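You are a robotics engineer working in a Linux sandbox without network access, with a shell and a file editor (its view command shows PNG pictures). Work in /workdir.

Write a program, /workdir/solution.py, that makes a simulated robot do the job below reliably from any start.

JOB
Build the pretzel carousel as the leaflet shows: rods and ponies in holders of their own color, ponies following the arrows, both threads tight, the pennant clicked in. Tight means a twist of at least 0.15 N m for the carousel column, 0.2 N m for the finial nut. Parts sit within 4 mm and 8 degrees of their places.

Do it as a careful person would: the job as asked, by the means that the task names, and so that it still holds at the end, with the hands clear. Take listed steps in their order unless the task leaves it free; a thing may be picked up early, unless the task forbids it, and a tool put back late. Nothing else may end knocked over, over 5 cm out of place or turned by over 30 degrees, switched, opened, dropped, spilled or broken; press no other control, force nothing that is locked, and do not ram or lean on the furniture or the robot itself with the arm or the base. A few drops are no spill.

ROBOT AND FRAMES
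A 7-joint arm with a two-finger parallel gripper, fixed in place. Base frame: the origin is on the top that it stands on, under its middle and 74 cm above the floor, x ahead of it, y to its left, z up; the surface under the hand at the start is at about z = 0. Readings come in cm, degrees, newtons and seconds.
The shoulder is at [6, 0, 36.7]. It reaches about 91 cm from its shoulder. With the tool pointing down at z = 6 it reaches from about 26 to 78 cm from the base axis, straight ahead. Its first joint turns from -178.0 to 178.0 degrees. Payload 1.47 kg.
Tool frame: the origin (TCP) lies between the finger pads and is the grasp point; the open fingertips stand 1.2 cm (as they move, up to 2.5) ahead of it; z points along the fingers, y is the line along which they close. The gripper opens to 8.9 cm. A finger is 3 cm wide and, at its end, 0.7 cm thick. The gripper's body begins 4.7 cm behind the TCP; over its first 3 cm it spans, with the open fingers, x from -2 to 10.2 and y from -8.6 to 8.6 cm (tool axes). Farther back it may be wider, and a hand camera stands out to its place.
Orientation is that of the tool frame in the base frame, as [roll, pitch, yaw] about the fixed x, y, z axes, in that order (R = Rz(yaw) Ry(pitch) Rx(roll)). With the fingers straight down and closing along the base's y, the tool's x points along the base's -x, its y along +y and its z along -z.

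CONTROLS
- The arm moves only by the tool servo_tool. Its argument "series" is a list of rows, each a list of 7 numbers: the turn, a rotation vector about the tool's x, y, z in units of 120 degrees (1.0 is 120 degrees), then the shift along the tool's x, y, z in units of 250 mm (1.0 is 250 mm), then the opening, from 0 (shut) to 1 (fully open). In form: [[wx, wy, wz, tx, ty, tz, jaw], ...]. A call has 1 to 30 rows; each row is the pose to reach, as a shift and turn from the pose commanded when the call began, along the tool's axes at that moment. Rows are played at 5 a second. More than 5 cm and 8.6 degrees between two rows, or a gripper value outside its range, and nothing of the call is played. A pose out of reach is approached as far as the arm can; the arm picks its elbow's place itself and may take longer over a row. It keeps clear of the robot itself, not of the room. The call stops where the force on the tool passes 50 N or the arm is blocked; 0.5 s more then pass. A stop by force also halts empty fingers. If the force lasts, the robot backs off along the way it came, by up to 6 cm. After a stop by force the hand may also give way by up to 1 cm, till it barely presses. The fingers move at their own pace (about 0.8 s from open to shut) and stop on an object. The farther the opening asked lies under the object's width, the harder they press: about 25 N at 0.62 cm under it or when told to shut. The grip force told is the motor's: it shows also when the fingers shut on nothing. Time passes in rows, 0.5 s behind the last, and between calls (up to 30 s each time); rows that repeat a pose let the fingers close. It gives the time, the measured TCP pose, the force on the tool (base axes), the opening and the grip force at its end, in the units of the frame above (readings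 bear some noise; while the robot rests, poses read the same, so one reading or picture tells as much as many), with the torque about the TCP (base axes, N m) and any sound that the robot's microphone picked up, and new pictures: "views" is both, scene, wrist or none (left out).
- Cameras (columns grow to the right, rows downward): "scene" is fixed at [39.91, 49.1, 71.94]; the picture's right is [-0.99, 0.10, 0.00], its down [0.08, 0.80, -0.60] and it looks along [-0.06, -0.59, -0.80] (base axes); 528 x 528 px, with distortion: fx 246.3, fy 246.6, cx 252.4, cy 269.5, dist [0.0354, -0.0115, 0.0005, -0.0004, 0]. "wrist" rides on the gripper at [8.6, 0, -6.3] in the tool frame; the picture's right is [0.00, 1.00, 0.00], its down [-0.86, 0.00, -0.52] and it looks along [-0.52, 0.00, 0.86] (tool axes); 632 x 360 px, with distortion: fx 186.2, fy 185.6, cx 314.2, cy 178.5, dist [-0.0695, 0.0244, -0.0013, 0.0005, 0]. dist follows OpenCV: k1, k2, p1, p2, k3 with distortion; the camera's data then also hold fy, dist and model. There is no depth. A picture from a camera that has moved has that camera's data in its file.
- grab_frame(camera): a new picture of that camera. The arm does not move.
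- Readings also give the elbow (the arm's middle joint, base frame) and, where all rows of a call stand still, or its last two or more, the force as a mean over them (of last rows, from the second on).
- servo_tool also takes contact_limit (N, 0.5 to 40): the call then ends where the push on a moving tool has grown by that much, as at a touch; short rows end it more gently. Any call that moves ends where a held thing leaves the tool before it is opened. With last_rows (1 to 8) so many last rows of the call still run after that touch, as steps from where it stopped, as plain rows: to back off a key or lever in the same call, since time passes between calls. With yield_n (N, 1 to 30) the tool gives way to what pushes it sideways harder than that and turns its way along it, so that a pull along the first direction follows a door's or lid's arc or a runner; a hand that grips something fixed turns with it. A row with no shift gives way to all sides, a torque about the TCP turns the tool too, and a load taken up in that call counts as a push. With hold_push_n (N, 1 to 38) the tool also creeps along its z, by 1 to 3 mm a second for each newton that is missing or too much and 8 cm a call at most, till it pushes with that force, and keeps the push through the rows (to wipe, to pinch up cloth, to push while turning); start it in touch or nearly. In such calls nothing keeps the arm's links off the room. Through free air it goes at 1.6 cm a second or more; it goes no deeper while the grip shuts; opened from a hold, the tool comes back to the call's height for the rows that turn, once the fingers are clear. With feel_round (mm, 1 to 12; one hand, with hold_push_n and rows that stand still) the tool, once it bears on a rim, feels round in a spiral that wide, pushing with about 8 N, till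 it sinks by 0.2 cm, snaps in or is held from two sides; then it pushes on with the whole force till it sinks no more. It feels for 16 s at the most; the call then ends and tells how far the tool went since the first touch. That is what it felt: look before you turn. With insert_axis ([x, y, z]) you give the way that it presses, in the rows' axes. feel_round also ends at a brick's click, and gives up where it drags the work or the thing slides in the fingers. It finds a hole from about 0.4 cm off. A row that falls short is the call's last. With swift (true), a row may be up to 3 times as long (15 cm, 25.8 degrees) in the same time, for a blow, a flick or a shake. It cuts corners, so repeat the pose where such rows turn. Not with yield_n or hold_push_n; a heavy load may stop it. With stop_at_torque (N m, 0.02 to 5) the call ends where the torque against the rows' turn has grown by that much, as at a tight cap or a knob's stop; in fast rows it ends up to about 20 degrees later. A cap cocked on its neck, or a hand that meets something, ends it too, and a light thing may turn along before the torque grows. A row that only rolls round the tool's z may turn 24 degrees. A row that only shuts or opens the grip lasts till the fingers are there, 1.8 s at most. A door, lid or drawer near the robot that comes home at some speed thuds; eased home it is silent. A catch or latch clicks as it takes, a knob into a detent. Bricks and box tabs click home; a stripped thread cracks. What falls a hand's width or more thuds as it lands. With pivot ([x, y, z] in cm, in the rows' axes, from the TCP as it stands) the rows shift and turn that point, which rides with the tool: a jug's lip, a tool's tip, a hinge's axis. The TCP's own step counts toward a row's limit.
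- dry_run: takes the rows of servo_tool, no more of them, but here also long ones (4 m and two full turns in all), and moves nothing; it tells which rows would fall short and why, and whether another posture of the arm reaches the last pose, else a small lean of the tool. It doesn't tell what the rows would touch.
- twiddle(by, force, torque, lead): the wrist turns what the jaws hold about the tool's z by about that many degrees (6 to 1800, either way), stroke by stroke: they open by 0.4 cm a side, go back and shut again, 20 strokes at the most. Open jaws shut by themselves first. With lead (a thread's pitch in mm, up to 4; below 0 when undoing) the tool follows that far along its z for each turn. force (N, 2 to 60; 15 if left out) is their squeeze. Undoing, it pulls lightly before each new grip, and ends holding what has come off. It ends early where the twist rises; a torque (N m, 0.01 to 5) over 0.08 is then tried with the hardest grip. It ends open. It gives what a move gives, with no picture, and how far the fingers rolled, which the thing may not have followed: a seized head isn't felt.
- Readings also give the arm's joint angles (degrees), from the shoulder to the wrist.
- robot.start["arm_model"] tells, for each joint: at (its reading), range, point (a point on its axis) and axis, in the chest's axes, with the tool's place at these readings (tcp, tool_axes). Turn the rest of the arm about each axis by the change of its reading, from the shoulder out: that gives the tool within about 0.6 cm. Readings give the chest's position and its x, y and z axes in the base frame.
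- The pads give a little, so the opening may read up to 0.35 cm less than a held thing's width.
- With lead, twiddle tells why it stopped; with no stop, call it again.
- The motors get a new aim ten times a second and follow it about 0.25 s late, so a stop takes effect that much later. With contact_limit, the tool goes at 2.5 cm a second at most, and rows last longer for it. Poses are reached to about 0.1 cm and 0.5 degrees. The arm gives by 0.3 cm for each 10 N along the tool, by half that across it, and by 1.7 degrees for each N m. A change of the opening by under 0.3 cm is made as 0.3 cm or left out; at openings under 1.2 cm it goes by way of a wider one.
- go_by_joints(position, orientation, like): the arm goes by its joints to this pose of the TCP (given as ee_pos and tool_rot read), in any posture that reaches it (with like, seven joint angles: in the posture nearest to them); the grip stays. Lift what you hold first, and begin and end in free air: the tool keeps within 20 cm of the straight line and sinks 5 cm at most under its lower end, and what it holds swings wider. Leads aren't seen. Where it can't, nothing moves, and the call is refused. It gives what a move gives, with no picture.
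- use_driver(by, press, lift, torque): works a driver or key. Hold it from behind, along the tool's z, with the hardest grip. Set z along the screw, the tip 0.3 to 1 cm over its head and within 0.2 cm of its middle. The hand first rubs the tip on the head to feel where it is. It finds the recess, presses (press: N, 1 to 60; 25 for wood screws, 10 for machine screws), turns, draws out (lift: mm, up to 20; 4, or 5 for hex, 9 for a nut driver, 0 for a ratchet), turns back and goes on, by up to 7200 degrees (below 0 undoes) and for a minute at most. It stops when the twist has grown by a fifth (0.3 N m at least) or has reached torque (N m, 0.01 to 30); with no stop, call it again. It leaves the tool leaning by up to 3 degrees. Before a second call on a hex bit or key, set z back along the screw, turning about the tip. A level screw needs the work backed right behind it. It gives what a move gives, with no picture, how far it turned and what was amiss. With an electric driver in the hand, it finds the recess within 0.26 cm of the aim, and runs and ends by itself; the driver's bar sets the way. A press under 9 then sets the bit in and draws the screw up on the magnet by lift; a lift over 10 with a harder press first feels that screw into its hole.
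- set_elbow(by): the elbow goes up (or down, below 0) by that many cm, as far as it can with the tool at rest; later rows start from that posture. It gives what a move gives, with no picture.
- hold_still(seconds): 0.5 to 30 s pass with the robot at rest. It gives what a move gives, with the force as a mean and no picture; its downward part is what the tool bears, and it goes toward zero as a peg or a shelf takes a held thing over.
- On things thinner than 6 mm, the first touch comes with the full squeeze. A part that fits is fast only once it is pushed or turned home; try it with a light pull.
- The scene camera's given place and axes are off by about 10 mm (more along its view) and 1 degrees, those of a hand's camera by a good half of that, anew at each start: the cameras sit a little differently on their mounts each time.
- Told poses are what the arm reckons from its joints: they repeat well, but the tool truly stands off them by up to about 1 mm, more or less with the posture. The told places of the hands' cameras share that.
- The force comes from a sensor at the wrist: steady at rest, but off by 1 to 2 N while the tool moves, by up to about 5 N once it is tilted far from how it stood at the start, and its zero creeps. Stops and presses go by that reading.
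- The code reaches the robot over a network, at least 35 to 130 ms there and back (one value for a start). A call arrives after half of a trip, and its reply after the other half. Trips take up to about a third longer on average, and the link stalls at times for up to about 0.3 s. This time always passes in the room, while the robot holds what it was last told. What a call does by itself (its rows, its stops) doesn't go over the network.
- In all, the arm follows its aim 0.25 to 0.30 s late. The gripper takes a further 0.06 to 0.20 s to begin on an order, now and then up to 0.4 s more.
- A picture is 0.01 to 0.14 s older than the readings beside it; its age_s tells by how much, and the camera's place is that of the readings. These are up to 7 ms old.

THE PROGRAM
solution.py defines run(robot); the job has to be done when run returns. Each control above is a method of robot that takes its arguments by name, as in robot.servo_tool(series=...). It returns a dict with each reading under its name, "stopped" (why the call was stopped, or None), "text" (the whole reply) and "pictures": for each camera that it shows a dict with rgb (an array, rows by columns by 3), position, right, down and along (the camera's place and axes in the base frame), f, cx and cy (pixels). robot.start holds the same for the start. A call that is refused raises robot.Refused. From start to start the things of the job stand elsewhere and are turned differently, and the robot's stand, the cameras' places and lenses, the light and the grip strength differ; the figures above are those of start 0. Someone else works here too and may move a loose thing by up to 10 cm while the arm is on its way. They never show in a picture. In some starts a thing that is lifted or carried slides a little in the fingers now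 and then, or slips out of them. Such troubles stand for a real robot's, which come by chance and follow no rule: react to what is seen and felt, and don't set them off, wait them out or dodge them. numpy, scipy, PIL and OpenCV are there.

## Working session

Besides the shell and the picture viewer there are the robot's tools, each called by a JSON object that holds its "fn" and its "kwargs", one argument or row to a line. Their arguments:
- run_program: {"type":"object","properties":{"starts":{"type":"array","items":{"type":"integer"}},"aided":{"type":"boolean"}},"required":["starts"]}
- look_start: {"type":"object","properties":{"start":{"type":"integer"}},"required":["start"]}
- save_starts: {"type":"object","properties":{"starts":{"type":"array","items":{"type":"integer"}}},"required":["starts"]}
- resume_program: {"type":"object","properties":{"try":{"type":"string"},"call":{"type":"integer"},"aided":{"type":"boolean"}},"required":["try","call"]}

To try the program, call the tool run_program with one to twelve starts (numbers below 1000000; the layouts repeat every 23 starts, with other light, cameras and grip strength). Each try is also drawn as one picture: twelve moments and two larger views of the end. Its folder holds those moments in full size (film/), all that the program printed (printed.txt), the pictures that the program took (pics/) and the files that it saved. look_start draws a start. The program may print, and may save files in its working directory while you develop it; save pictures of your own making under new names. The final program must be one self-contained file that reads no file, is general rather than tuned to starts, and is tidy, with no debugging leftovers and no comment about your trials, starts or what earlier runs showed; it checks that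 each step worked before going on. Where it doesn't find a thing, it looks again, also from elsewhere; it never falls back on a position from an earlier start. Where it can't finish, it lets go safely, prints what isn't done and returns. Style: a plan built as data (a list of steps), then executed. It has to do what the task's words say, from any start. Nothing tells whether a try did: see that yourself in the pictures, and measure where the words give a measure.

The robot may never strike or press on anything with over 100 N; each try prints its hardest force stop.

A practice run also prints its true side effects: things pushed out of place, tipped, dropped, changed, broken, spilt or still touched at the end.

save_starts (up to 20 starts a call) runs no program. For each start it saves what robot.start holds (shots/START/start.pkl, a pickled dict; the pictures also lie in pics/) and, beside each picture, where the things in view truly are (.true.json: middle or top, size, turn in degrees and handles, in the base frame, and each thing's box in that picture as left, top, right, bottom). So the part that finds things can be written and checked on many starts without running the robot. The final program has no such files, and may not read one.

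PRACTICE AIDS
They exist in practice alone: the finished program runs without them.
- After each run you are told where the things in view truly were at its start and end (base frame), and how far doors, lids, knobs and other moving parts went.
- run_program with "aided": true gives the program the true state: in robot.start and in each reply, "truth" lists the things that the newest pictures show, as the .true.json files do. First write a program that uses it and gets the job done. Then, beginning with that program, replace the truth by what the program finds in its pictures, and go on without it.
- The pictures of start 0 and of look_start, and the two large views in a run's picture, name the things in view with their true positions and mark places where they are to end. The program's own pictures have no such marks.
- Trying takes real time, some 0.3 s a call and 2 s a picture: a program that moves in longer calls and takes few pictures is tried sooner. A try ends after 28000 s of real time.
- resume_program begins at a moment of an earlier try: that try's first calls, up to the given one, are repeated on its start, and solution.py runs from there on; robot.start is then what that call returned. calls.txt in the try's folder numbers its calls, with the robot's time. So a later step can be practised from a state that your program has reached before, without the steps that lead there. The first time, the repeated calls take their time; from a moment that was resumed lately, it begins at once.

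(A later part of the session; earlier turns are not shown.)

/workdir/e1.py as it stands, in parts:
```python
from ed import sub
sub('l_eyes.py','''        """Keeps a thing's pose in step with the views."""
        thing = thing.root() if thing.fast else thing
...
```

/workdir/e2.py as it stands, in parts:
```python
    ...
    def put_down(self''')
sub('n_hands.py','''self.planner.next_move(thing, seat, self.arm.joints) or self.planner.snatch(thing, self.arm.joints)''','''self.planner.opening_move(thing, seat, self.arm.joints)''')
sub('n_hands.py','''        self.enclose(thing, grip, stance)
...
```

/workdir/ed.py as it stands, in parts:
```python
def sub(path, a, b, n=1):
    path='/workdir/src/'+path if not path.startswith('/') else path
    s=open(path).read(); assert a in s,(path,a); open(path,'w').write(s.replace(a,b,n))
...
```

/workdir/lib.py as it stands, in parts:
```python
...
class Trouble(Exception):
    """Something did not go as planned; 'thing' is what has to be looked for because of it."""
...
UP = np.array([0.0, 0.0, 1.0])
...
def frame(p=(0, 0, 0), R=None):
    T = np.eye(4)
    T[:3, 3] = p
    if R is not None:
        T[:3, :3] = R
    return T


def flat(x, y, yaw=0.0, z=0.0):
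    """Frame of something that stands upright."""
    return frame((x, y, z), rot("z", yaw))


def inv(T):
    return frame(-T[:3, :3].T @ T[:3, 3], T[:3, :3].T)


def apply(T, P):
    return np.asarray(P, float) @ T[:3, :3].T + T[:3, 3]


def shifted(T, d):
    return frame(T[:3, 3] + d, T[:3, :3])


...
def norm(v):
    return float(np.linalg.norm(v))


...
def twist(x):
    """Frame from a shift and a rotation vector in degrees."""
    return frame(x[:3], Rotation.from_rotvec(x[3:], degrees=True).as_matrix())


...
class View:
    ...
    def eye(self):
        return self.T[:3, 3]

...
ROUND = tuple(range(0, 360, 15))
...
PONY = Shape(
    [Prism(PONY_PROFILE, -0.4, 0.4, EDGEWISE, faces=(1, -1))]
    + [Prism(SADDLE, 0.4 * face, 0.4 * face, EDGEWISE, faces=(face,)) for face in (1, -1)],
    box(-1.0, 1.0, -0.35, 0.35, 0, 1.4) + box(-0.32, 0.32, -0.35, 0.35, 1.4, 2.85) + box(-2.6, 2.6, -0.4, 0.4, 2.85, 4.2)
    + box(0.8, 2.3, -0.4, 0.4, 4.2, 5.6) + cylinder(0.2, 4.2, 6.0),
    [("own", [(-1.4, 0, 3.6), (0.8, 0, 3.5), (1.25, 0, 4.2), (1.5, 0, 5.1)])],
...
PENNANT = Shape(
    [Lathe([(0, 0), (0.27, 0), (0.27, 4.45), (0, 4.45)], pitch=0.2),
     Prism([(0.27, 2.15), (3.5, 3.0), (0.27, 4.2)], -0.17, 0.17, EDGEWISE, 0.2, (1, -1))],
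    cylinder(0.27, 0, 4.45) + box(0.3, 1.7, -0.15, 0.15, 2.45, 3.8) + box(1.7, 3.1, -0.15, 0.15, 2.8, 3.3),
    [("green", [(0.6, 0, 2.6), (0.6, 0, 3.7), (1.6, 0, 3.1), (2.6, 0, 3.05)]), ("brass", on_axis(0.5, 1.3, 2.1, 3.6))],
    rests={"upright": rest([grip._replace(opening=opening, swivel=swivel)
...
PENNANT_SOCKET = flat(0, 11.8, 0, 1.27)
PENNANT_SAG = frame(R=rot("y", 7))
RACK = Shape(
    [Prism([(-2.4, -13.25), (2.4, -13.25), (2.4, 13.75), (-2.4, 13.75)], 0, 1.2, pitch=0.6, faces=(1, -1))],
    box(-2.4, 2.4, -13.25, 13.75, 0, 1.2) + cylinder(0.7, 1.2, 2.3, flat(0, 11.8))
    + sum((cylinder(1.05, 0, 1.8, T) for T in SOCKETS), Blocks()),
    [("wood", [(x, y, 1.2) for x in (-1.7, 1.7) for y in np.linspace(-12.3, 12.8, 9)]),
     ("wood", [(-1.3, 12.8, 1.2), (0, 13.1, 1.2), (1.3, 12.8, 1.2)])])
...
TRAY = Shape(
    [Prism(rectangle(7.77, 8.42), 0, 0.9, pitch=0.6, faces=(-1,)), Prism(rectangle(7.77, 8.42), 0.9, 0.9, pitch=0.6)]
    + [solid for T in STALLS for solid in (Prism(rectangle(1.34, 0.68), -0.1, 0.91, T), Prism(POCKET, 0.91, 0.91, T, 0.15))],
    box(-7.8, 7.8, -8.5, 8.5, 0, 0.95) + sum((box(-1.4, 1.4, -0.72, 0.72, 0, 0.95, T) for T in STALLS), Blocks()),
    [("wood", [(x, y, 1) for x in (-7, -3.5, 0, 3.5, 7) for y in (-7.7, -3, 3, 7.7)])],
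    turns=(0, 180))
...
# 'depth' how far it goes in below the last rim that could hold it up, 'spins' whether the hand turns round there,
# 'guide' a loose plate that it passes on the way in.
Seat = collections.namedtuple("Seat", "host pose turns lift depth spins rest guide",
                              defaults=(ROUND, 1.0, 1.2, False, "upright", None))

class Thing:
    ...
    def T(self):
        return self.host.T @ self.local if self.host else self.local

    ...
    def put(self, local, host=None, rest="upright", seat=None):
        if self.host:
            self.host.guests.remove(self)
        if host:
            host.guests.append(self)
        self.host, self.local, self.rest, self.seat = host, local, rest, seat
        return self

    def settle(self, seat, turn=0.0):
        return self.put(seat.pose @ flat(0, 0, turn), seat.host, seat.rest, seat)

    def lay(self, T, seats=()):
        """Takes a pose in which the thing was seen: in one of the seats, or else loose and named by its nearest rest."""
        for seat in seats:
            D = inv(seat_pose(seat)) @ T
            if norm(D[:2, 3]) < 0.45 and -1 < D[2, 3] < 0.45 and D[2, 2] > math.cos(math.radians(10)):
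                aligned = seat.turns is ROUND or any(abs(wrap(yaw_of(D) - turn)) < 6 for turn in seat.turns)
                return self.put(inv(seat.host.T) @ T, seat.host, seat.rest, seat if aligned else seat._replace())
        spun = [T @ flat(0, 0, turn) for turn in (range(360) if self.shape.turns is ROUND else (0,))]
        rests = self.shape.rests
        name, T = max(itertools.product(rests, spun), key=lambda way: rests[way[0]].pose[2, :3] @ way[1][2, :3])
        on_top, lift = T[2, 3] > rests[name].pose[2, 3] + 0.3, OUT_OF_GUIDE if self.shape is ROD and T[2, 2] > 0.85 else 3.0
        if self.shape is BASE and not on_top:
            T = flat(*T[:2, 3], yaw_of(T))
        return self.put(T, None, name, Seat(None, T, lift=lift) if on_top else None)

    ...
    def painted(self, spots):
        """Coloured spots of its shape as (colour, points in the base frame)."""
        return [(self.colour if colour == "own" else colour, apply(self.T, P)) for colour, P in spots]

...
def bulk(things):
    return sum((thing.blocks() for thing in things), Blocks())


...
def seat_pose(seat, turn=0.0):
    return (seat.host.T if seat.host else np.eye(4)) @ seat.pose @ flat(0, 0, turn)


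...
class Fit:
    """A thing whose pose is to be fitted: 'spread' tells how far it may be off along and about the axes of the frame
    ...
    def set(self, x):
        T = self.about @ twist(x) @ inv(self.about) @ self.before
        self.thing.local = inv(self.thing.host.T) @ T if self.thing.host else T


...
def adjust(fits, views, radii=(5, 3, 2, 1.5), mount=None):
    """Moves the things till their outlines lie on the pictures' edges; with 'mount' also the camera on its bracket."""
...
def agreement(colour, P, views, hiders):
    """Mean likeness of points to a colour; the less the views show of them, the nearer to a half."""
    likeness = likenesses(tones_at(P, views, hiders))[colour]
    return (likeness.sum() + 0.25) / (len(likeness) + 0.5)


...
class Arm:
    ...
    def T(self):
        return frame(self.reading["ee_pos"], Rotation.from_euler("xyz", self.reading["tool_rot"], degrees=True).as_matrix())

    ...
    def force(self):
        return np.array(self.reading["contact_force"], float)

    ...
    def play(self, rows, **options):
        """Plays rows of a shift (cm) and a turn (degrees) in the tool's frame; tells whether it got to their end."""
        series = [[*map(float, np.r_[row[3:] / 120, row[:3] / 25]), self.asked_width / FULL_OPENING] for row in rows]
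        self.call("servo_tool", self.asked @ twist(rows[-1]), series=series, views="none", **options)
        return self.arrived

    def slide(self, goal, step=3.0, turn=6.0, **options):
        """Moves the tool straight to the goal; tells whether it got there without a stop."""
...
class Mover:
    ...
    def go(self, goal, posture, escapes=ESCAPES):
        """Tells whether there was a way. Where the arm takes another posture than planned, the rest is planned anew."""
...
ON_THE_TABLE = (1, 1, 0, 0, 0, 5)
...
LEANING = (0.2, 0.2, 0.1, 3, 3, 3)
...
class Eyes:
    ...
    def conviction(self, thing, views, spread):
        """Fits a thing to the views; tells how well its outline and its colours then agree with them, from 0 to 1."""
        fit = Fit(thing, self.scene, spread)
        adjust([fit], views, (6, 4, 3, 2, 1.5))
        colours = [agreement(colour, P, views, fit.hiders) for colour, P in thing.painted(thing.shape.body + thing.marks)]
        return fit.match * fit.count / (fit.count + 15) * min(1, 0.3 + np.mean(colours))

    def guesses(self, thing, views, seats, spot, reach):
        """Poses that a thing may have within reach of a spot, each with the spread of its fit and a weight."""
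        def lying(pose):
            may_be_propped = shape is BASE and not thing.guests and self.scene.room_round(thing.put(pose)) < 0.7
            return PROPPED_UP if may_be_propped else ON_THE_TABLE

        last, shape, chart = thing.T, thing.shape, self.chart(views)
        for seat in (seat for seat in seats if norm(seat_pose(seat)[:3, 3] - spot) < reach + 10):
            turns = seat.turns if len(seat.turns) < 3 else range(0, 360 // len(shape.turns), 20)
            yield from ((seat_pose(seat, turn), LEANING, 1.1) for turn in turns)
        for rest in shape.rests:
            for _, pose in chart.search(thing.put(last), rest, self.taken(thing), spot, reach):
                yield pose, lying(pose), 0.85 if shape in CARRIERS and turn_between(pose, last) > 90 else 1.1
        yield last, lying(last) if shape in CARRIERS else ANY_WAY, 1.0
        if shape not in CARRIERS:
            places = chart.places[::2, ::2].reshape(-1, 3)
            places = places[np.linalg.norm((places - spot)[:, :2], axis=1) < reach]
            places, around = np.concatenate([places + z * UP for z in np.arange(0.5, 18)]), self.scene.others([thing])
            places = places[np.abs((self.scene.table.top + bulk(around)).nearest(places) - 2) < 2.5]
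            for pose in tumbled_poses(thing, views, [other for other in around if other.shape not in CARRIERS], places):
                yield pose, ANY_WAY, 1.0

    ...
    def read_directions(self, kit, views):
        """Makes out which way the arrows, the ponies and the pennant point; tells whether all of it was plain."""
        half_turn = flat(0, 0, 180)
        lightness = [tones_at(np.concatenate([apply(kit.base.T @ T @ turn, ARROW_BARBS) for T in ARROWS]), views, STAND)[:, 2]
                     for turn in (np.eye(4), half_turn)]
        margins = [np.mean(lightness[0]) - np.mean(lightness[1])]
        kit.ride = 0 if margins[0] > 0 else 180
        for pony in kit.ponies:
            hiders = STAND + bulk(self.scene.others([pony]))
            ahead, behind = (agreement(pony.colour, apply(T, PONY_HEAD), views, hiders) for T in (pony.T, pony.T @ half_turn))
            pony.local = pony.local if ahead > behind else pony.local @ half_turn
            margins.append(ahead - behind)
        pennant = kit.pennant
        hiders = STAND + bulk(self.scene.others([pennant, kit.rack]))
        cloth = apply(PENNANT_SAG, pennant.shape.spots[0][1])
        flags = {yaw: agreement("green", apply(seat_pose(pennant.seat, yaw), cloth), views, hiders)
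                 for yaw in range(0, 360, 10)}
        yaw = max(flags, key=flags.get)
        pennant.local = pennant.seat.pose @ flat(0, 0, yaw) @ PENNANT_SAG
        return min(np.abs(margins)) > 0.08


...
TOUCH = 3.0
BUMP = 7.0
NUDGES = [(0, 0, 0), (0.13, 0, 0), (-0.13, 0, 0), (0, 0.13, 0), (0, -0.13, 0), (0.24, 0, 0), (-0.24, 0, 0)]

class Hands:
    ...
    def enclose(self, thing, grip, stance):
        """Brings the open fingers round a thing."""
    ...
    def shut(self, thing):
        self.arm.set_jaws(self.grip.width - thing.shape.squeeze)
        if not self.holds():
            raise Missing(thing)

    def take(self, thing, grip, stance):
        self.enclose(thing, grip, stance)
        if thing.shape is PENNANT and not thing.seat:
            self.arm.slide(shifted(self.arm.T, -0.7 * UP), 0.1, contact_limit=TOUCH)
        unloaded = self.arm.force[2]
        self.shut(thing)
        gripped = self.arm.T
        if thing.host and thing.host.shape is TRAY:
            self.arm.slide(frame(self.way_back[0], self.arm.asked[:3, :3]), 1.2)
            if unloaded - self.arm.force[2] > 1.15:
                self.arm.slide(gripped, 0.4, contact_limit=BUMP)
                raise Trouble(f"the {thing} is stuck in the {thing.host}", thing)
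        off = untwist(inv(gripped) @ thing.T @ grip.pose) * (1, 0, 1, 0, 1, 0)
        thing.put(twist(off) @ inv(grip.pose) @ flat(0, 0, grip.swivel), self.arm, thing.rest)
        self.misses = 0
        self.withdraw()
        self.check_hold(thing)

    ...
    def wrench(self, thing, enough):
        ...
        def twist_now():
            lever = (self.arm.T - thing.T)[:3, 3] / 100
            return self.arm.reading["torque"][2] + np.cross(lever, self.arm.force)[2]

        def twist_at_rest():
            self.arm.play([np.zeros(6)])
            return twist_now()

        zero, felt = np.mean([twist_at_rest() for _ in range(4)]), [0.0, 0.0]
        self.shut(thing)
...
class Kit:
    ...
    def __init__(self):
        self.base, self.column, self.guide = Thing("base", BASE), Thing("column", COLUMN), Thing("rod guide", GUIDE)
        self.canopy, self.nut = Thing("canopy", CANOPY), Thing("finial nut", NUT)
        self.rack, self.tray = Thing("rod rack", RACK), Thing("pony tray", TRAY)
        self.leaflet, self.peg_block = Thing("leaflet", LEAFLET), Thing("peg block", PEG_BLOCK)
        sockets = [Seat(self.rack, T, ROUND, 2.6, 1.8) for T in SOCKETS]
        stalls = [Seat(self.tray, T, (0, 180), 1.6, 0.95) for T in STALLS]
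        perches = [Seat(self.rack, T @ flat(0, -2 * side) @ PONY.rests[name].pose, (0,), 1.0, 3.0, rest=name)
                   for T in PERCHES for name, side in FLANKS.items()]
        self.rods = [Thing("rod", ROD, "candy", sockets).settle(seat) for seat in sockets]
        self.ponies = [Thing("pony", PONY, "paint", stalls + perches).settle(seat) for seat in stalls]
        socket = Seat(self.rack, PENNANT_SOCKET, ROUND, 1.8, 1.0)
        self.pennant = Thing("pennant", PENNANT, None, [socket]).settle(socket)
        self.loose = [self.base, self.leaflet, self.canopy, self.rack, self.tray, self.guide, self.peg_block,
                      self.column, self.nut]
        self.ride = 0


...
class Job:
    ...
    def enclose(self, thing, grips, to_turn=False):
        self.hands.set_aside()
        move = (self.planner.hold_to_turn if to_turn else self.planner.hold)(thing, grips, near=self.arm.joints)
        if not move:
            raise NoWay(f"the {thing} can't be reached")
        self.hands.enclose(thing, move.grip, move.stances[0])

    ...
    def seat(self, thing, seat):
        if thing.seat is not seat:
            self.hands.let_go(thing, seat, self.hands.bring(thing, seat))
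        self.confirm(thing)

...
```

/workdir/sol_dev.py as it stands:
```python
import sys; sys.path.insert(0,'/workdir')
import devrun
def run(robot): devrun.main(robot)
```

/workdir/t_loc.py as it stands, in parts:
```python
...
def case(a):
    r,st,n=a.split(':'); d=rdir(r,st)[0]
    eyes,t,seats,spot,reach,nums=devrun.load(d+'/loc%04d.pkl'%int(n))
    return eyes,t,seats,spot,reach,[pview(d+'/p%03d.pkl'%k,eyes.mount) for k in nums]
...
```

```bash
cd /workdir && ls runs/069_start1066/loc* runs/069_start1079/loc* runs/059_start1036/loc* runs/059_start2312/loc* runs/059_start2322/loc* 2>/dev/null; ls t_loc*; cat t_loc.py 2>/dev/null | head -40; grep -n "def agreement" -A14 src/*.py; grep -n "class View" -A30 src/c_view.py
```

```text
runs/059_start1036/loc0058.pkl
runs/059_start1036/loc0586.pkl
runs/059_start1036/loc0601.pkl
runs/059_start1036/loc0610.pkl
runs/059_start1036/loc0618.pkl
runs/059_start1036/loc0633.pkl
runs/059_start1036/loc0657.pkl
runs/059_start1036/loc0672.pkl
runs/059_start1036/loc0681.pkl
runs/059_start1036/loc0689.pkl
runs/059_start1036/loc0704.pkl
runs/059_start1036/loc0714.pkl
runs/059_start1036/loc0736.pkl
runs/059_start1036/loc0751.pkl
runs/059_start1036/loc0764.pkl
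runs/059_start1036/loc0772.pkl
runs/059_start1036/loc0787.pkl
runs/059_start1036/loc0797.pkl
runs/059_start1036/loc0804.pkl
runs/059_start1036/loc0810.pkl
runs/059_start1036/loc0825.pkl
runs/059_start1036/loc0835.pkl
runs/059_start1036/loc0843.pkl
runs/059_start1036/loc0849.pkl
runs/059_start1036/loc0863.pkl
runs/059_start1036/loc0874.pkl
runs/059_start1036/loc0882.pkl
runs/059_start1036/loc0889.pkl
runs/059_start1036/loc0903.pkl
runs/059_start1036/loc0914.pkl
runs/059_start1036/loc0922.pkl
runs/059_start1036/loc0930.pkl
runs/059_start1036/loc0944.pkl
runs/059_start1036/loc0954.pkl
runs/059_start1036/loc0961.pkl
runs/059_start1036/loc0968.pkl
runs/059_start1036/loc0982.pkl
runs/059_start1036/loc0992.pkl
runs/059_start1036/loc0999.pkl
runs/059_start1036/loc1006.pkl
runs/059_start1036/loc1020.pkl
runs/059_start1036/loc1030.pkl
runs/059_start2312/loc0076.pkl
runs/059_start2312/loc0103.pkl
runs/059_start2312/loc0611.pkl
runs/059_start2312/loc0627.pkl
runs/059_start2312/loc0637.pkl
runs/059_start2312/loc0644.pkl
runs/059_start2312/loc0660.pkl
runs/059_start2312/loc0669.pkl
runs/059_start2312/loc0686.pkl
runs/059_start2312/loc0697.pkl
runs/059_start2312/loc0714.pkl
runs/059_start2312/loc0724.pkl
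runs/059_start2312/loc0741.pkl
runs/059_start2312/loc0752.pkl
runs/059_start2312/loc0759.pkl
runs/059_start2312/loc0767.pkl
runs/059_start2312/loc0784.pkl
runs/059_start2312/loc0793.pkl
runs/059_start2312/loc0799.pkl
runs/059_start2312/loc0807.pkl
runs/059_start2312/loc0824.pkl
runs/059_start2312/loc0835.pkl
runs/059_start2312/loc0842.pkl
runs/059_start2312/loc0850.pkl
runs/059_start2312/loc0867.pkl
runs/059_start2312/loc0878.pkl
runs/059_start2312/loc0885.pkl
runs/059_start2312/loc0893.pkl
runs/059_start2312/loc0910.pkl
runs/059_start2312/loc0919.pkl
runs/059_start2312/loc0925.pkl
runs/059_start2312/loc0933.pkl
runs/059_start2312/loc0950.pkl
runs/059_start2312/loc0959.pkl
runs/059_start2322/loc0059.pkl
runs/059_start2322/loc0068.pkl
runs/059_start2322/loc0517.pkl
runs/059_start2322/loc0529.pkl
runs/059_start2322/loc0745.pkl
runs/059_start2322/loc0754.pkl
runs/059_start2322/loc0771.pkl
runs/059_start2322/loc0782.pkl
runs/059_start2322/loc0791.pkl
runs/059_start2322/loc0807.pkl
runs/059_start2322/loc0819.pkl
runs/059_start2322/loc0830.pkl
runs/059_start2322/loc0846.pkl
runs/059_start2322/loc0858.pkl
runs/059_start2322/loc0887.pkl
runs/059_start2322/loc0903.pkl
runs/059_start2322/loc0914.pkl
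runs/059_start2322/loc0920.pkl
runs/059_start2322/loc0926.pkl
runs/059_start2322/loc0942.pkl
runs/059_start2322/loc0953.pkl
runs/059_start2322/loc0979.pkl
runs/059_start2322/loc0995.pkl
runs/059_start2322/loc1007.pkl
runs/059_start2322/loc1016.pkl
runs/059_start2322/loc1025.pkl
runs/059_start2322/loc1041.pkl
runs/059_start2322/loc1054.pkl
runs/059_start2322/loc1063.pkl
runs/059_start2322/loc1070.pkl
runs/059_start2322/loc1087.pkl
runs/059_start2322/loc1099.pkl
runs/059_start2322/loc1108.pkl
runs/059_start2322/loc1116.pkl
runs/059_start2322/loc1132.pkl
runs/059_start2322/loc1140.pkl
runs/059_start2322/loc1148.pkl
runs/059_start2322/loc1164.pkl
runs/059_start2322/loc1175.pkl
runs/059_start2322/loc1189.pkl
runs/059_start2322/loc1195.pkl
runs/059_start2322/loc1211.pkl
runs/059_start2322/loc1222.pkl
runs/059_start2322/loc1228.pkl
runs/059_start2322/loc1234.pkl
runs/059_start2322/loc1250.pkl
runs/059_start2322/loc1265.pkl
runs/059_start2322/loc1281.pkl
runs/059_start2322/loc1296.pkl
runs/059_start2322/loc1312.pkl
runs/059_start2322/loc1327.pkl
runs/059_start2322/loc1343.pkl
runs/059_start2322/loc1358.pkl
runs/069_start1066/loc0060.pkl
runs/069_start1066/loc0156.pkl
runs/069_start1066/loc0229.pkl
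runs/069_start1066/loc0256.pkl
runs/069_start1066/loc0279.pkl
runs/069_start1066/loc0297.pkl
runs/069_start1066/loc0321.pkl
runs/069_start1066/loc0345.pkl
runs/069_start1066/loc0357.pkl
runs/069_start1066/loc0382.pkl
runs/069_start1066/loc0393.pkl
runs/069_start1066/loc0415.pkl
runs/069_start1066/loc0429.pkl
runs/069_start1066/loc0437.pkl
runs/069_start1066/loc0450.pkl
runs/069_start1066/loc0476.pkl
runs/069_start1066/loc0508.pkl
runs/069_start1066/loc0531.pkl
runs/069_start1066/loc0544.pkl
runs/069_start1066/loc0553.pkl
runs/069_start1066/loc0581.pkl
runs/069_start1066/loc0608.pkl
runs/069_start1066/loc0618.pkl
runs/069_start1066/loc0643.pkl
runs/069_start1066/loc0669.pkl
runs/069_start1066/loc0679.pkl
runs/069_start1066/loc0687.pkl
runs/069_start1066/loc0714.pkl
runs/069_start1066/loc0724.pkl
runs/069_start1066/loc0751.pkl
runs/069_start1066/loc0772.pkl
runs/069_start1066/loc0797.pkl
runs/069_start1066/loc0811.pkl
runs/069_start1066/loc0831.pkl
runs/069_start1066/loc0849.pkl
runs/069_start1066/loc0869.pkl
runs/069_start1066/loc0887.pkl
runs/069_start1079/loc0061.pkl
runs/069_start1079/loc0185.pkl
runs/069_start1079/loc0207.pkl
runs/069_start1079/loc0228.pkl
runs/069_start1079/loc0249.pkl
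runs/069_start1079/loc0270.pkl
runs/069_start1079/loc0291.pkl
runs/069_start1079/loc0312.pkl
runs/069_start1079/loc0333.pkl
runs/069_start1079/loc0354.pkl
runs/069_start1079/loc0361.pkl
runs/069_start1079/loc0384.pkl
runs/069_start1079/loc0407.pkl
runs/069_start1079/loc0430.pkl
runs/069_start1079/loc0453.pkl
runs/069_start1079/loc0476.pkl
runs/069_start1079/loc0499.pkl
runs/069_start1079/loc0506.pkl
runs/069_start1079/loc0519.pkl
runs/069_start1079/loc0551.pkl
runs/069_start1079/loc0599.pkl
runs/069_start1079/loc0621.pkl
runs/069_start1079/loc0632.pkl
runs/069_start1079/loc0652.pkl
runs/069_start1079/loc0675.pkl
runs/069_start1079/loc0697.pkl
runs/069_start1079/loc0725.pkl
runs/069_start1079/loc0748.pkl
runs/069_start1079/loc0771.pkl
t_loc.py
t_loc0.py
t_loc2.py
import sys; sys.path.insert(0,'/workdir')
import devrun, os
from dv import *
def case(a):
    r,st,n=a.split(':'); d=rdir(r,st)[0]
    eyes,t,seats,spot,reach,nums=devrun.load(d+'/loc%04d.pkl'%int(n))
    return eyes,t,seats,spot,reach,[pview(d+'/p%03d.pkl'%k,eyes.mount) for k in nums]
def crop(v,p,h=60,size=300,label=''):
    m=v.project(np.array([p]))[0]; k=size/2/h; M=np.array([[k,0,size/2-k*m[0]],[0,k,size/2-k*m[1]]])
    im=cv2.warpAffine(v.rgb.astype(np.uint8)[:,:,::-1],M,(size,size),flags=cv2.INTER_CUBIC); cv2.putText(im,label,(3,14),0,.5,(0,255,255)); return im
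if __name__=='__main__':
    p=[float(x) for x in sys.argv[1].split(',')]; ims=[]
    for a in sys.argv[2:]:
        eyes,t,seats,spot,reach,V=case(a); print(a,spot,reach)
        ims+=[crop(v,p,label=a) for v in V]
    sheet(ims,4)
src/h_search.py:28:def agreement(colour, P, views, hiders):
src/h_search.py-29-    """Mean likeness of points to a colour; the less the views show of them, the nearer to a half."""
src/h_search.py-30-    likeness = likenesses(tones_at(P, views, hiders))[colour]
src/h_search.py-31-    return (likeness.sum() + 0.25) / (len(likeness) + 0.5)
src/h_search.py-32-
src/h_search.py-33-
src/h_search.py-34-def clear_of(hiders, view):
src/h_search.py-35-    """A picture that is 1 where the view shows neither the hand nor the hiders."""
src/h_search.py-36-    rows, columns = view.rgb.shape[:2]
src/h_search.py-37-    rays = view.rays(grid(np.arange(2, columns, 4), np.arange(2, rows, 4))[..., :2])
src/h_search.py-38-    ends = view.eye + rays * (view.eye[2] / np.maximum(-rays[:, 2:], 0.2))
src/h_search.py-39-    hidden = (view.hand + hiders).hides(view.eye, ends, 0.4).reshape(-1, len(range(2, rows, 4))).T
src/h_search.py-40-    return cv2.resize(1 - hidden.astype(np.float32), (columns, rows))
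src/h_search.py-41-
src/h_search.py-42-
44:class View:
45-    """One picture with its camera, and the blocks of the gripper and its load that stand in it."""
46-
47-    def __init__(self, picture, mount=np.eye(4), gripper=Blocks(), load=Blocks(), teal_before=(0.13, 0.11, 4.85)):
48-        self.rgb = np.asarray(picture["rgb"])
49-        u, _, vt = np.linalg.svd(np.array([picture["right"], picture["down"], picture["along"]], float).T)
50-        self.told = frame(picture["position"], u @ vt)
51-        self.T = self.told @ mount
52-        self.focal = np.array([picture["f"], picture.get("fy", picture["f"])], float)
53-        self.centre = np.array([picture["cx"], picture["cy"]], float)
54-        self.dist = np.array(picture.get("dist", np.zeros(5)), float)
55-        self.gripper, self.hand = gripper, gripper + load
56-        self.smooth = cv2.GaussianBlur(np.float32(self.rgb), (0, 0), 0.6)
57-        tone = tones(self.smooth)
58-        teal = is_teal(tone)
59-        self.teal = np.median(tone[teal], axis=0) if teal.mean() > 0.05 else teal_before
60-        self.tone = (tone - self.teal).astype(np.float32)
61-
62-    @property
63-    def eye(self):
64-        return self.T[:3, 3]
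65-
66-    @functools.cached_property
67-    def colours(self):
68-        return {colour: np.uint8(255 * likeness) for colour, likeness in likenesses(self.tone).items()}
69-
70-    def likeness(self, colour):
71-        return self.colours[colour] / np.float32(255)
72-
73-    def project(self, P, T=None):
74-        """Pixels of the points; far outside the picture for what lies behind or beside the camera."""
```

```bash
cd /workdir && cat > t_cov.py <<'E'
from t_loc import *
import glob,re
for d in ['059_start1036','059_start2312','059_start2322','069_start1066','069_start1079']:
    on=0; call=0; seen=set()
    for l in open('runs/%s/log.txt'%d):
        m=re.match(r'(\d+) ',l)
        if m: call=int(m[1])
        if 'done: seat the canopy' in l: on=1
        if on and 'locate base' in l and call not in seen:
            seen.add(call)
            try: eyes,t,seats,spot,reach,V=case('%s:%s:%d'%(d[:3],d.split('start')[1],call))
            except Exception as e: print(d,call,repr(e)); continue
            fit=Fit(t,eyes.scene,ON_THE_TABLE); adjust([fit],V,(6,4,3,2,1.5))
            for h in (fit.hiders,fit.hiders+bulk(fit.members[1:])):
                c=[agreement(col,P,V,h) for col,P in t.painted(t.shape.body+t.marks)]
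                print(d,call,len(V),'m %.2f n%d'%(fit.match,fit.count),np.round(c,1),'%.2f'%np.mean(c))
E
python3 t_cov.py
```

```text
059_start1036 610 3 m 0.71 n380 [0.5 0.5 1.  0.4 0.5 0.9 0.2 0.7 0.8 0.5 0.5 0.3 0.5 0.4 0.5] 0.55
059_start1036 610 3 m 0.71 n380 [1.  0.9 0.5 0.5 0.5 0.5 0.5 0.5 0.5 0.9 0.9 0.7 0.9 0.8 0.9] 0.70
059_start1036 681 3 m 0.68 n366 [0.5 0.5 1.  0.4 0.5 0.9 0.3 0.7 0.9 0.5 0.4 0.5 0.5 0.5 0.5] 0.57
059_start1036 681 3 m 0.68 n366 [1.  0.9 0.5 0.5 0.5 0.5 0.5 0.5 0.5 0.9 0.8 0.9 0.9 0.9 0.9] 0.72
059_start2312 637 3 m 0.83 n399 [0.4 0.5 1.  0.5 0.9 0.9 0.  0.2 0.3 0.5 0.6 0.5 0.5 0.4 0.5] 0.51
059_start2312 637 3 m 0.83 n399 [0.9 0.9 0.5 0.5 0.5 0.5 0.5 0.5 0.5 0.9 0.9 0.9 0.9 0.7 0.9] 0.70
059_start2322 1108 3 m 0.76 n368 [0.7 0.4 1.  0.6 0.4 0.  0.4 1.  0.4 0.4 0.5 0.4 0.3 0.4 0.3] 0.48
059_start2322 1108 3 m 0.76 n368 [1.  0.9 0.5 0.5 0.5 0.5 0.5 0.5 0.5 0.9 0.9 0.9 0.6 0.9 0.6] 0.68
069_start1066 508 3 m 0.64 n641 [0.3 0.4 0.9 0.5 0.4 0.7 0.7 0.5 0.  0.3 0.3 0.3 0.3 0.3 0.3] 0.42
069_start1066 508 3 m 0.64 n641 [1.  1.  0.5 0.5 0.5 0.5 0.5 0.5 0.5 0.9 0.8 0.9 0.9 0.8 1. ] 0.72
069_start1066 531 8 m 0.76 n1171 [0.4 0.4 0.9 0.7 0.5 0.7 0.3 0.8 0.9 0.5 0.1 0.2 0.1 0.4 0.7] 0.50
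069_start1066 531 8 m 0.76 n1171 [0.9 0.9 0.8 0.8 0.5 0.9 0.6 0.9 0.7 0.9 0.2 0.8 0.7 0.4 1. ] 0.74
069_start1079 599 3 m 0.81 n679 [0.3 0.4 1.  0.8 0.7 0.  0.5 0.4 0.5 0.4 0.4 0.4 0.4 0.1 0.4] 0.43
069_start1079 599 3 m 0.81 n679 [1.  1.  0.5 0.5 0.5 0.5 0.5 0.5 0.5 1.  0.9 1.  0.9 0.2 1. ] 0.69
069_start1079 621 3 m 0.79 n682 [0.3 0.4 1.  0.9 0.7 0.1 0.4 0.5 0.6 0.4 0.4 0.4 0.4 0.1 0.3] 0.45
069_start1079 621 3 m 0.79 n682 [1.  1.  0.5 0.5 0.5 0.5 0.5 0.5 0.5 1.  0.9 0.9 1.  0.3 0.9] 0.69
```

```bash
cd /workdir && sed -n 10,60p src/m_plan.py && sed -n 185,215p src/m_plan.py && sed -n 212,236p src/f_shapes.py
```

```text
LONGEST_DRAG = 9


def awkwardness(T, shoulder):
    """How far a place is from the handiest distance to the arm."""
    return abs(norm((T[:3, 3] - shoulder)[:2]) - 45)


class Stances:
    """The ways to hold a thing at one place, by grip and turn. They are worked out only as far as they matter."""

    def __init__(self, planner, thing, grips, seat=None, near=None):
        self.motion, self.thing = planner.motion, thing
        self.blocks = planner.scene.obstacles(thing.family())
        self.lift = (seat or thing.seat or Seat(None, None)).lift
        self.spins = bool(seat and seat.spins)
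        places = [(turn, seat_pose(seat, turn)) for turn in seat.turns] if seat else [(0, thing.T)]
        known, self.ways = {}, []
        self.index = np.zeros((len(grips), len(places)), int)
        for (i, grip), (j, (turn, T)) in itertools.product(enumerate(grips), enumerate(places)):
            key = (grip.opening, *np.round((T @ grip.pose)[:3].ravel() + 1e-4, 2))
            if key not in known:
                known[key] = len(self.ways)
                self.ways.append((grip, T))
            self.index[i, j] = known[key]
        self.turns = [turn for turn, _ in places]
        tools = [T @ grip.pose for grip, T in self.ways]
        self.postures = [sorted(((strain + planner.mistrust(tool) + (0 if near is None else norm(q - near) / 150), q)
                                 for strain, q in options), key=first)
                         for tool, options in zip(tools, self.motion.postures(tools))]
        self.cost = np.array([options[0][0] if options else np.inf for options in self.postures])
        self.cramp, self.paths = {}, {}

    def work_out(self, k):
        """Takes way k one stage further; tells whether it was already worked out in full."""
        if k in self.paths:
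            return True
        if k not in self.cramp:
            self.cramp[k] = self.crampedness(*self.ways[k])
        else:
            path = self.way_out(*self.ways[k], self.postures[k][0][1])
            if path:
                self.paths[k] = path
            else:
                del self.postures[k][0]
        self.cost[k] = self.postures[k][0][0] + self.cramp[k] if self.postures[k] else np.inf
        return False

    def crampedness(self, grip, T):
        tool, own = T @ grip.pose, self.thing.shape.blocks.moved(T)
        fingers = moved_balls(tool, np.r_[finger_balls(grip.opening), finger_balls(grip.width)])
        return free if berths else list(itertools.islice(self.scene.spots(thing, shoulder, rest), 4))

    def next_move(self, thing, seat, near=None):
        """The first move toward the seat, with a cost for the whole way; None if there is no way.
        On that way a thing may be stood up, and be put down elsewhere once as it lies and once as it stands."""
        known = {}

        def search(joints, may_shift):
            best = self.transfer(thing, seat, known, joints)
            for rest in ["upright"] * (thing.rest != "upright") + [thing.rest] * may_shift:
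                stands_up = rest != thing.rest
                for stopover in self.stopovers(thing, rest):
                    if best and best.cost < (EASY if best.seat is seat else EASY + REGRIP):
                        return best
                    move = self.transfer(thing, stopover, known, joints)
                    if not move or (best and move.cost + REGRIP >= best.cost):
                        continue
                    with in_thought([thing]):
                        thing.settle(stopover, move.stances[1].turn)
                        onward = search(None, stands_up)
                    if onward and (not best or onward.cost + REGRIP < best.cost):
                        best = move._replace(cost=max(move.cost, onward.cost) + REGRIP)
            return best

        hopeful = self.transfer(thing, seat, known, near) or (self.at_seat(thing, seat) and self.hold(thing, thing.grips()))
        return search(near, True) if hopeful else None

    def snatch(self, thing, near):
        """How to pick a loose thing up roughly; the move has no seat."""
        return self.hold(thing, [grip for grip in thing.shape.rough if (thing.T @ grip.pose)[2, 2] < -0.3], near=near)

    return rest([grip._replace(brush=0.3) for grip in grips], on_its_flank(0.27, side))


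PENNANT = Shape(
    [Lathe([(0, 0), (0.27, 0), (0.27, 4.45), (0, 4.45)], pitch=0.2),
     Prism([(0.27, 2.15), (3.5, 3.0), (0.27, 4.2)], -0.17, 0.17, EDGEWISE, 0.2, (1, -1))],
    cylinder(0.27, 0, 4.45) + box(0.3, 1.7, -0.15, 0.15, 2.45, 3.8) + box(1.7, 3.1, -0.15, 0.15, 2.8, 3.3),
    [("green", [(0.6, 0, 2.6), (0.6, 0, 3.7), (1.6, 0, 3.1), (2.6, 0, 3.05)]), ("brass", on_axis(0.5, 1.3, 2.1, 3.6))],
    rests={"upright": rest([grip._replace(opening=opening, swivel=swivel)
                            for size, opening in ((0, 2.2), (35, 2.4), (35, 3.4), (55, 3.0), (55, 3.8), (55, 4.6))
                            for swivel in {size, -size}
                            for grip in pinches((0, 0, 2.0), 0.6, (swivel, swivel + 180), LEANS + (-38, 38), cost=size / 12)]),
           **{name: lying_pennant(side, (1.62, 3.0), 3.7, (90, 270)) for name, side in FLANKS.items()}},
    rough=[grip for side in FLANKS.values() for pinch in (((1.62, 3.0), 3.7, (90, 270)), ((0, 2.22), 4.45, (0, 180)))
           for grip in lying_pennant(side, *pinch).grips])

PENNANT_PUSHES = [grip._replace(opening=0) for grip in pinches((0, 0, 4.9), 0, ROUND, (-15, 0, 15))]

SOCKETS = [flat(0, 7.6 - 3.8 * k, 0, 1.2) for k in range(6)]
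PERCHES = [flat(0, 5.7 - 3.8 * k, yaw, 3.0) for k in range(5) for yaw in (0, 180)]
PENNANT_SOCKET = flat(0, 11.8, 0, 1.27)
PENNANT_SAG = frame(R=rot("y", 7))

RACK = Shape(
    [Prism([(-2.4, -13.25), (2.4, -13.25), (2.4, 13.75), (-2.4, 13.75)], 0, 1.2, pitch=0.6, faces=(1, -1))],
```

```bash
cd /workdir && python3 - <<'E'
from ed import sub
sub('g_fit.py','''# 'guide' a loose plate that it passes on the way in.
Seat = collections.namedtuple("Seat", "host pose turns lift depth spins rest guide",
                              defaults=(ROUND, 1.0, 1.2, False, "upright", None))''','''# 'guide' a loose plate that it passes on the way in, 'sag' how it leans there once it is let go.
Seat = collections.namedtuple("Seat", "host pose turns lift depth spins rest guide sag",
                              defaults=(ROUND, 1.0, 1.2, False, "upright", None, np.eye(4)))''')
sub('g_fit.py','return self.put(seat.pose @ flat(0, 0, turn), seat.host, seat.rest, seat)','return self.put(seat.pose @ flat(0, 0, turn) @ seat.sag, seat.host, seat.rest, seat)')
sub('g_fit.py','D = inv(seat_pose(seat)) @ T\n','D = inv(seat_pose(seat)) @ T @ inv(seat.sag)\n')
sub('p_kit.py','Seat(self.rack, PENNANT_SOCKET, ROUND, 1.8, 1.0)','Seat(self.rack, PENNANT_SOCKET, ROUND, 1.8, 1.0, sag=PENNANT_SAG)')
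sub('l_eyes.py','yield from ((seat_pose(seat, turn), LEANING, 1.1) for turn in turns)','yield from ((seat_pose(seat, turn) @ seat.sag, LEANING, 1.1) for turn in turns)')
sub('l_eyes.py','''        yaw = max(flags, key=flags.get)
        pennant.local = pennant.seat.pose @ flat(0, 0, yaw) @ PENNANT_SAG
''','''        pennant.settle(pennant.seat, max(flags, key=flags.get))
''')
sub('l_eyes.py','''        colours = [agreement(colour, P, views, fit.hiders) for colour, P in thing.painted(thing.shape.body + thing.marks)]
''','''        hiders = fit.hiders + bulk(fit.members[1:])
        colours = [agreement(colour, P, views, hiders) for colour, P in thing.painted(thing.shape.body + thing.marks)]
''')
sub('n_hands.py','''NUDGES = [''','''JAMMED = {(PONY, TRAY): 1.15, (PENNANT, RACK): 0.7}  # the weight (N) from which on a holder hangs on its part
NUDGES = [''')
sub('n_hands.py','''    def take(self, thing, grip, stance):
        self.enclose(thing, grip, stance)
        if thing.shape is PENNANT and not thing.seat:
            self.arm.slide(shifted(self.arm.T, -0.7 * UP), 0.1, contact_limit=TOUCH)
        unloaded = self.arm.force[2]
        self.shut(thing)
        gripped = self.arm.T
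        if thing.host and thing.host.shape is TRAY:
            self.arm.slide(frame(self.way_back[0], self.arm.asked[:3, :3]), 1.2)
            if unloaded - self.arm.force[2] > 1.15:
                self.arm.slide(gripped, 0.4, contact_limit=BUMP)
                raise Trouble(f"the {thing} is stuck in the {thing.host}", thing)
        off =''','''    def at_rest(self, measure, times=1):
        """The mean of some readings of the resting hand."""
        values = []
        for _ in range(times):
            self.arm.play([np.zeros(6)])
            values.append(measure())
        return np.mean(values)

    def weight(self):
        return -self.at_rest(lambda: self.arm.force[2], 3)

    def straighten(self, thing):
        """Sets the gripped thing more nearly upright in its socket, where it would jam if it went on leaning."""
        foot, axis = frame(apply(thing.T, (0, 0, 0.5))), np.cross(thing.T[:3, 2], UP)
        upright = foot @ twist(np.r_[0, 0, 0, 4.5 * axis / max(norm(axis), 0.08)]) @ inv(foot)
        self.arm.slide(upright @ self.arm.asked, turn=2, contact_limit=BUMP)

    def draw_out(self, thing, most_weight):
        """Lifts the gripped thing just clear of its holder; where the holder comes along, both are set back."""
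        gripped = self.arm.asked
        if thing.shape is PENNANT:
            self.straighten(thing)
        self.arm.slide(frame(self.way_back[0], gripped[:3, :3]), 1.2)
        if self.weight() > most_weight:
            self.arm.slide(gripped, 0.4, contact_limit=BUMP)
            raise Trouble(f"the {thing} is stuck in the {thing.host}", thing)

    def take(self, thing, grip, stance):
        self.enclose(thing, grip, stance)
        if thing.shape is PENNANT and not thing.seat:
            self.arm.slide(shifted(self.arm.T, -0.7 * UP), 0.1, contact_limit=TOUCH)
        jammed = thing.host and JAMMED.get((thing.shape, thing.host.shape))
        unloaded = jammed and self.weight()
        self.shut(thing)
        gripped = self.arm.T
        if jammed:
            self.draw_out(thing, unloaded + jammed)
        off =''')
sub('n_hands.py','''        def twist_at_rest():
            self.arm.play([np.zeros(6)])
            return twist_now()

        zero, felt = np.mean([twist_at_rest() for _ in range(4)]), [0.0, 0.0]''','''        zero, felt = self.at_rest(twist_now, 4), [0.0, 0.0]''')
sub('n_hands.py','def at_rest(self, measure, times=1):','def at_rest(self, measure, times):')
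E
sh mk.sh; awk 'length>130' lib.py; python3 t_unused.py; grep -n "class Blocks" -A22 src/b_solids.py
```

```text
['__add__']
3:class Blocks:
4-    """Boxes and cylinders, for distances and lines of sight. A size is (half x, half y, half z, radius)."""
5-
6-    def __init__(self, poses=(), sizes=()):
7-        self.poses = np.array(poses, float).reshape(-1, 4, 4)
8-        self.sizes = np.array(sizes, float).reshape(-1, 4)
9-
10-    def __add__(self, other):
11-        return Blocks(np.r_[self.poses, other.poses], np.r_[self.sizes, other.sizes])
12-
13-    def moved(self, T):
14-        return Blocks(T @ self.poses, self.sizes)
15-
16-    def local(self, P):
17-        return (P[None] - self.poses[:, None, :3, 3]) @ self.poses[:, :3, :3]
18-
19-    def distances(self, P):
20-        """Signed distance from each block to each point."""
21-        q = np.abs(self.local(P)) - self.sizes[:, None, :3]
22-        side = (np.hypot(np.maximum(q[..., 0], 0), np.maximum(q[..., 1], 0))
23-                + np.minimum(np.maximum(q[..., 0], q[..., 1]), 0) - self.sizes[:, 3:])
24-        return np.hypot(np.maximum(side, 0), np.maximum(q[..., 2], 0)) + np.minimum(np.maximum(side, q[..., 2]), 0)
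25-
```

```bash
cd /workdir && cp -r src src_080 && cp sol_dev.py solution.py
```

```text
(no output)
```

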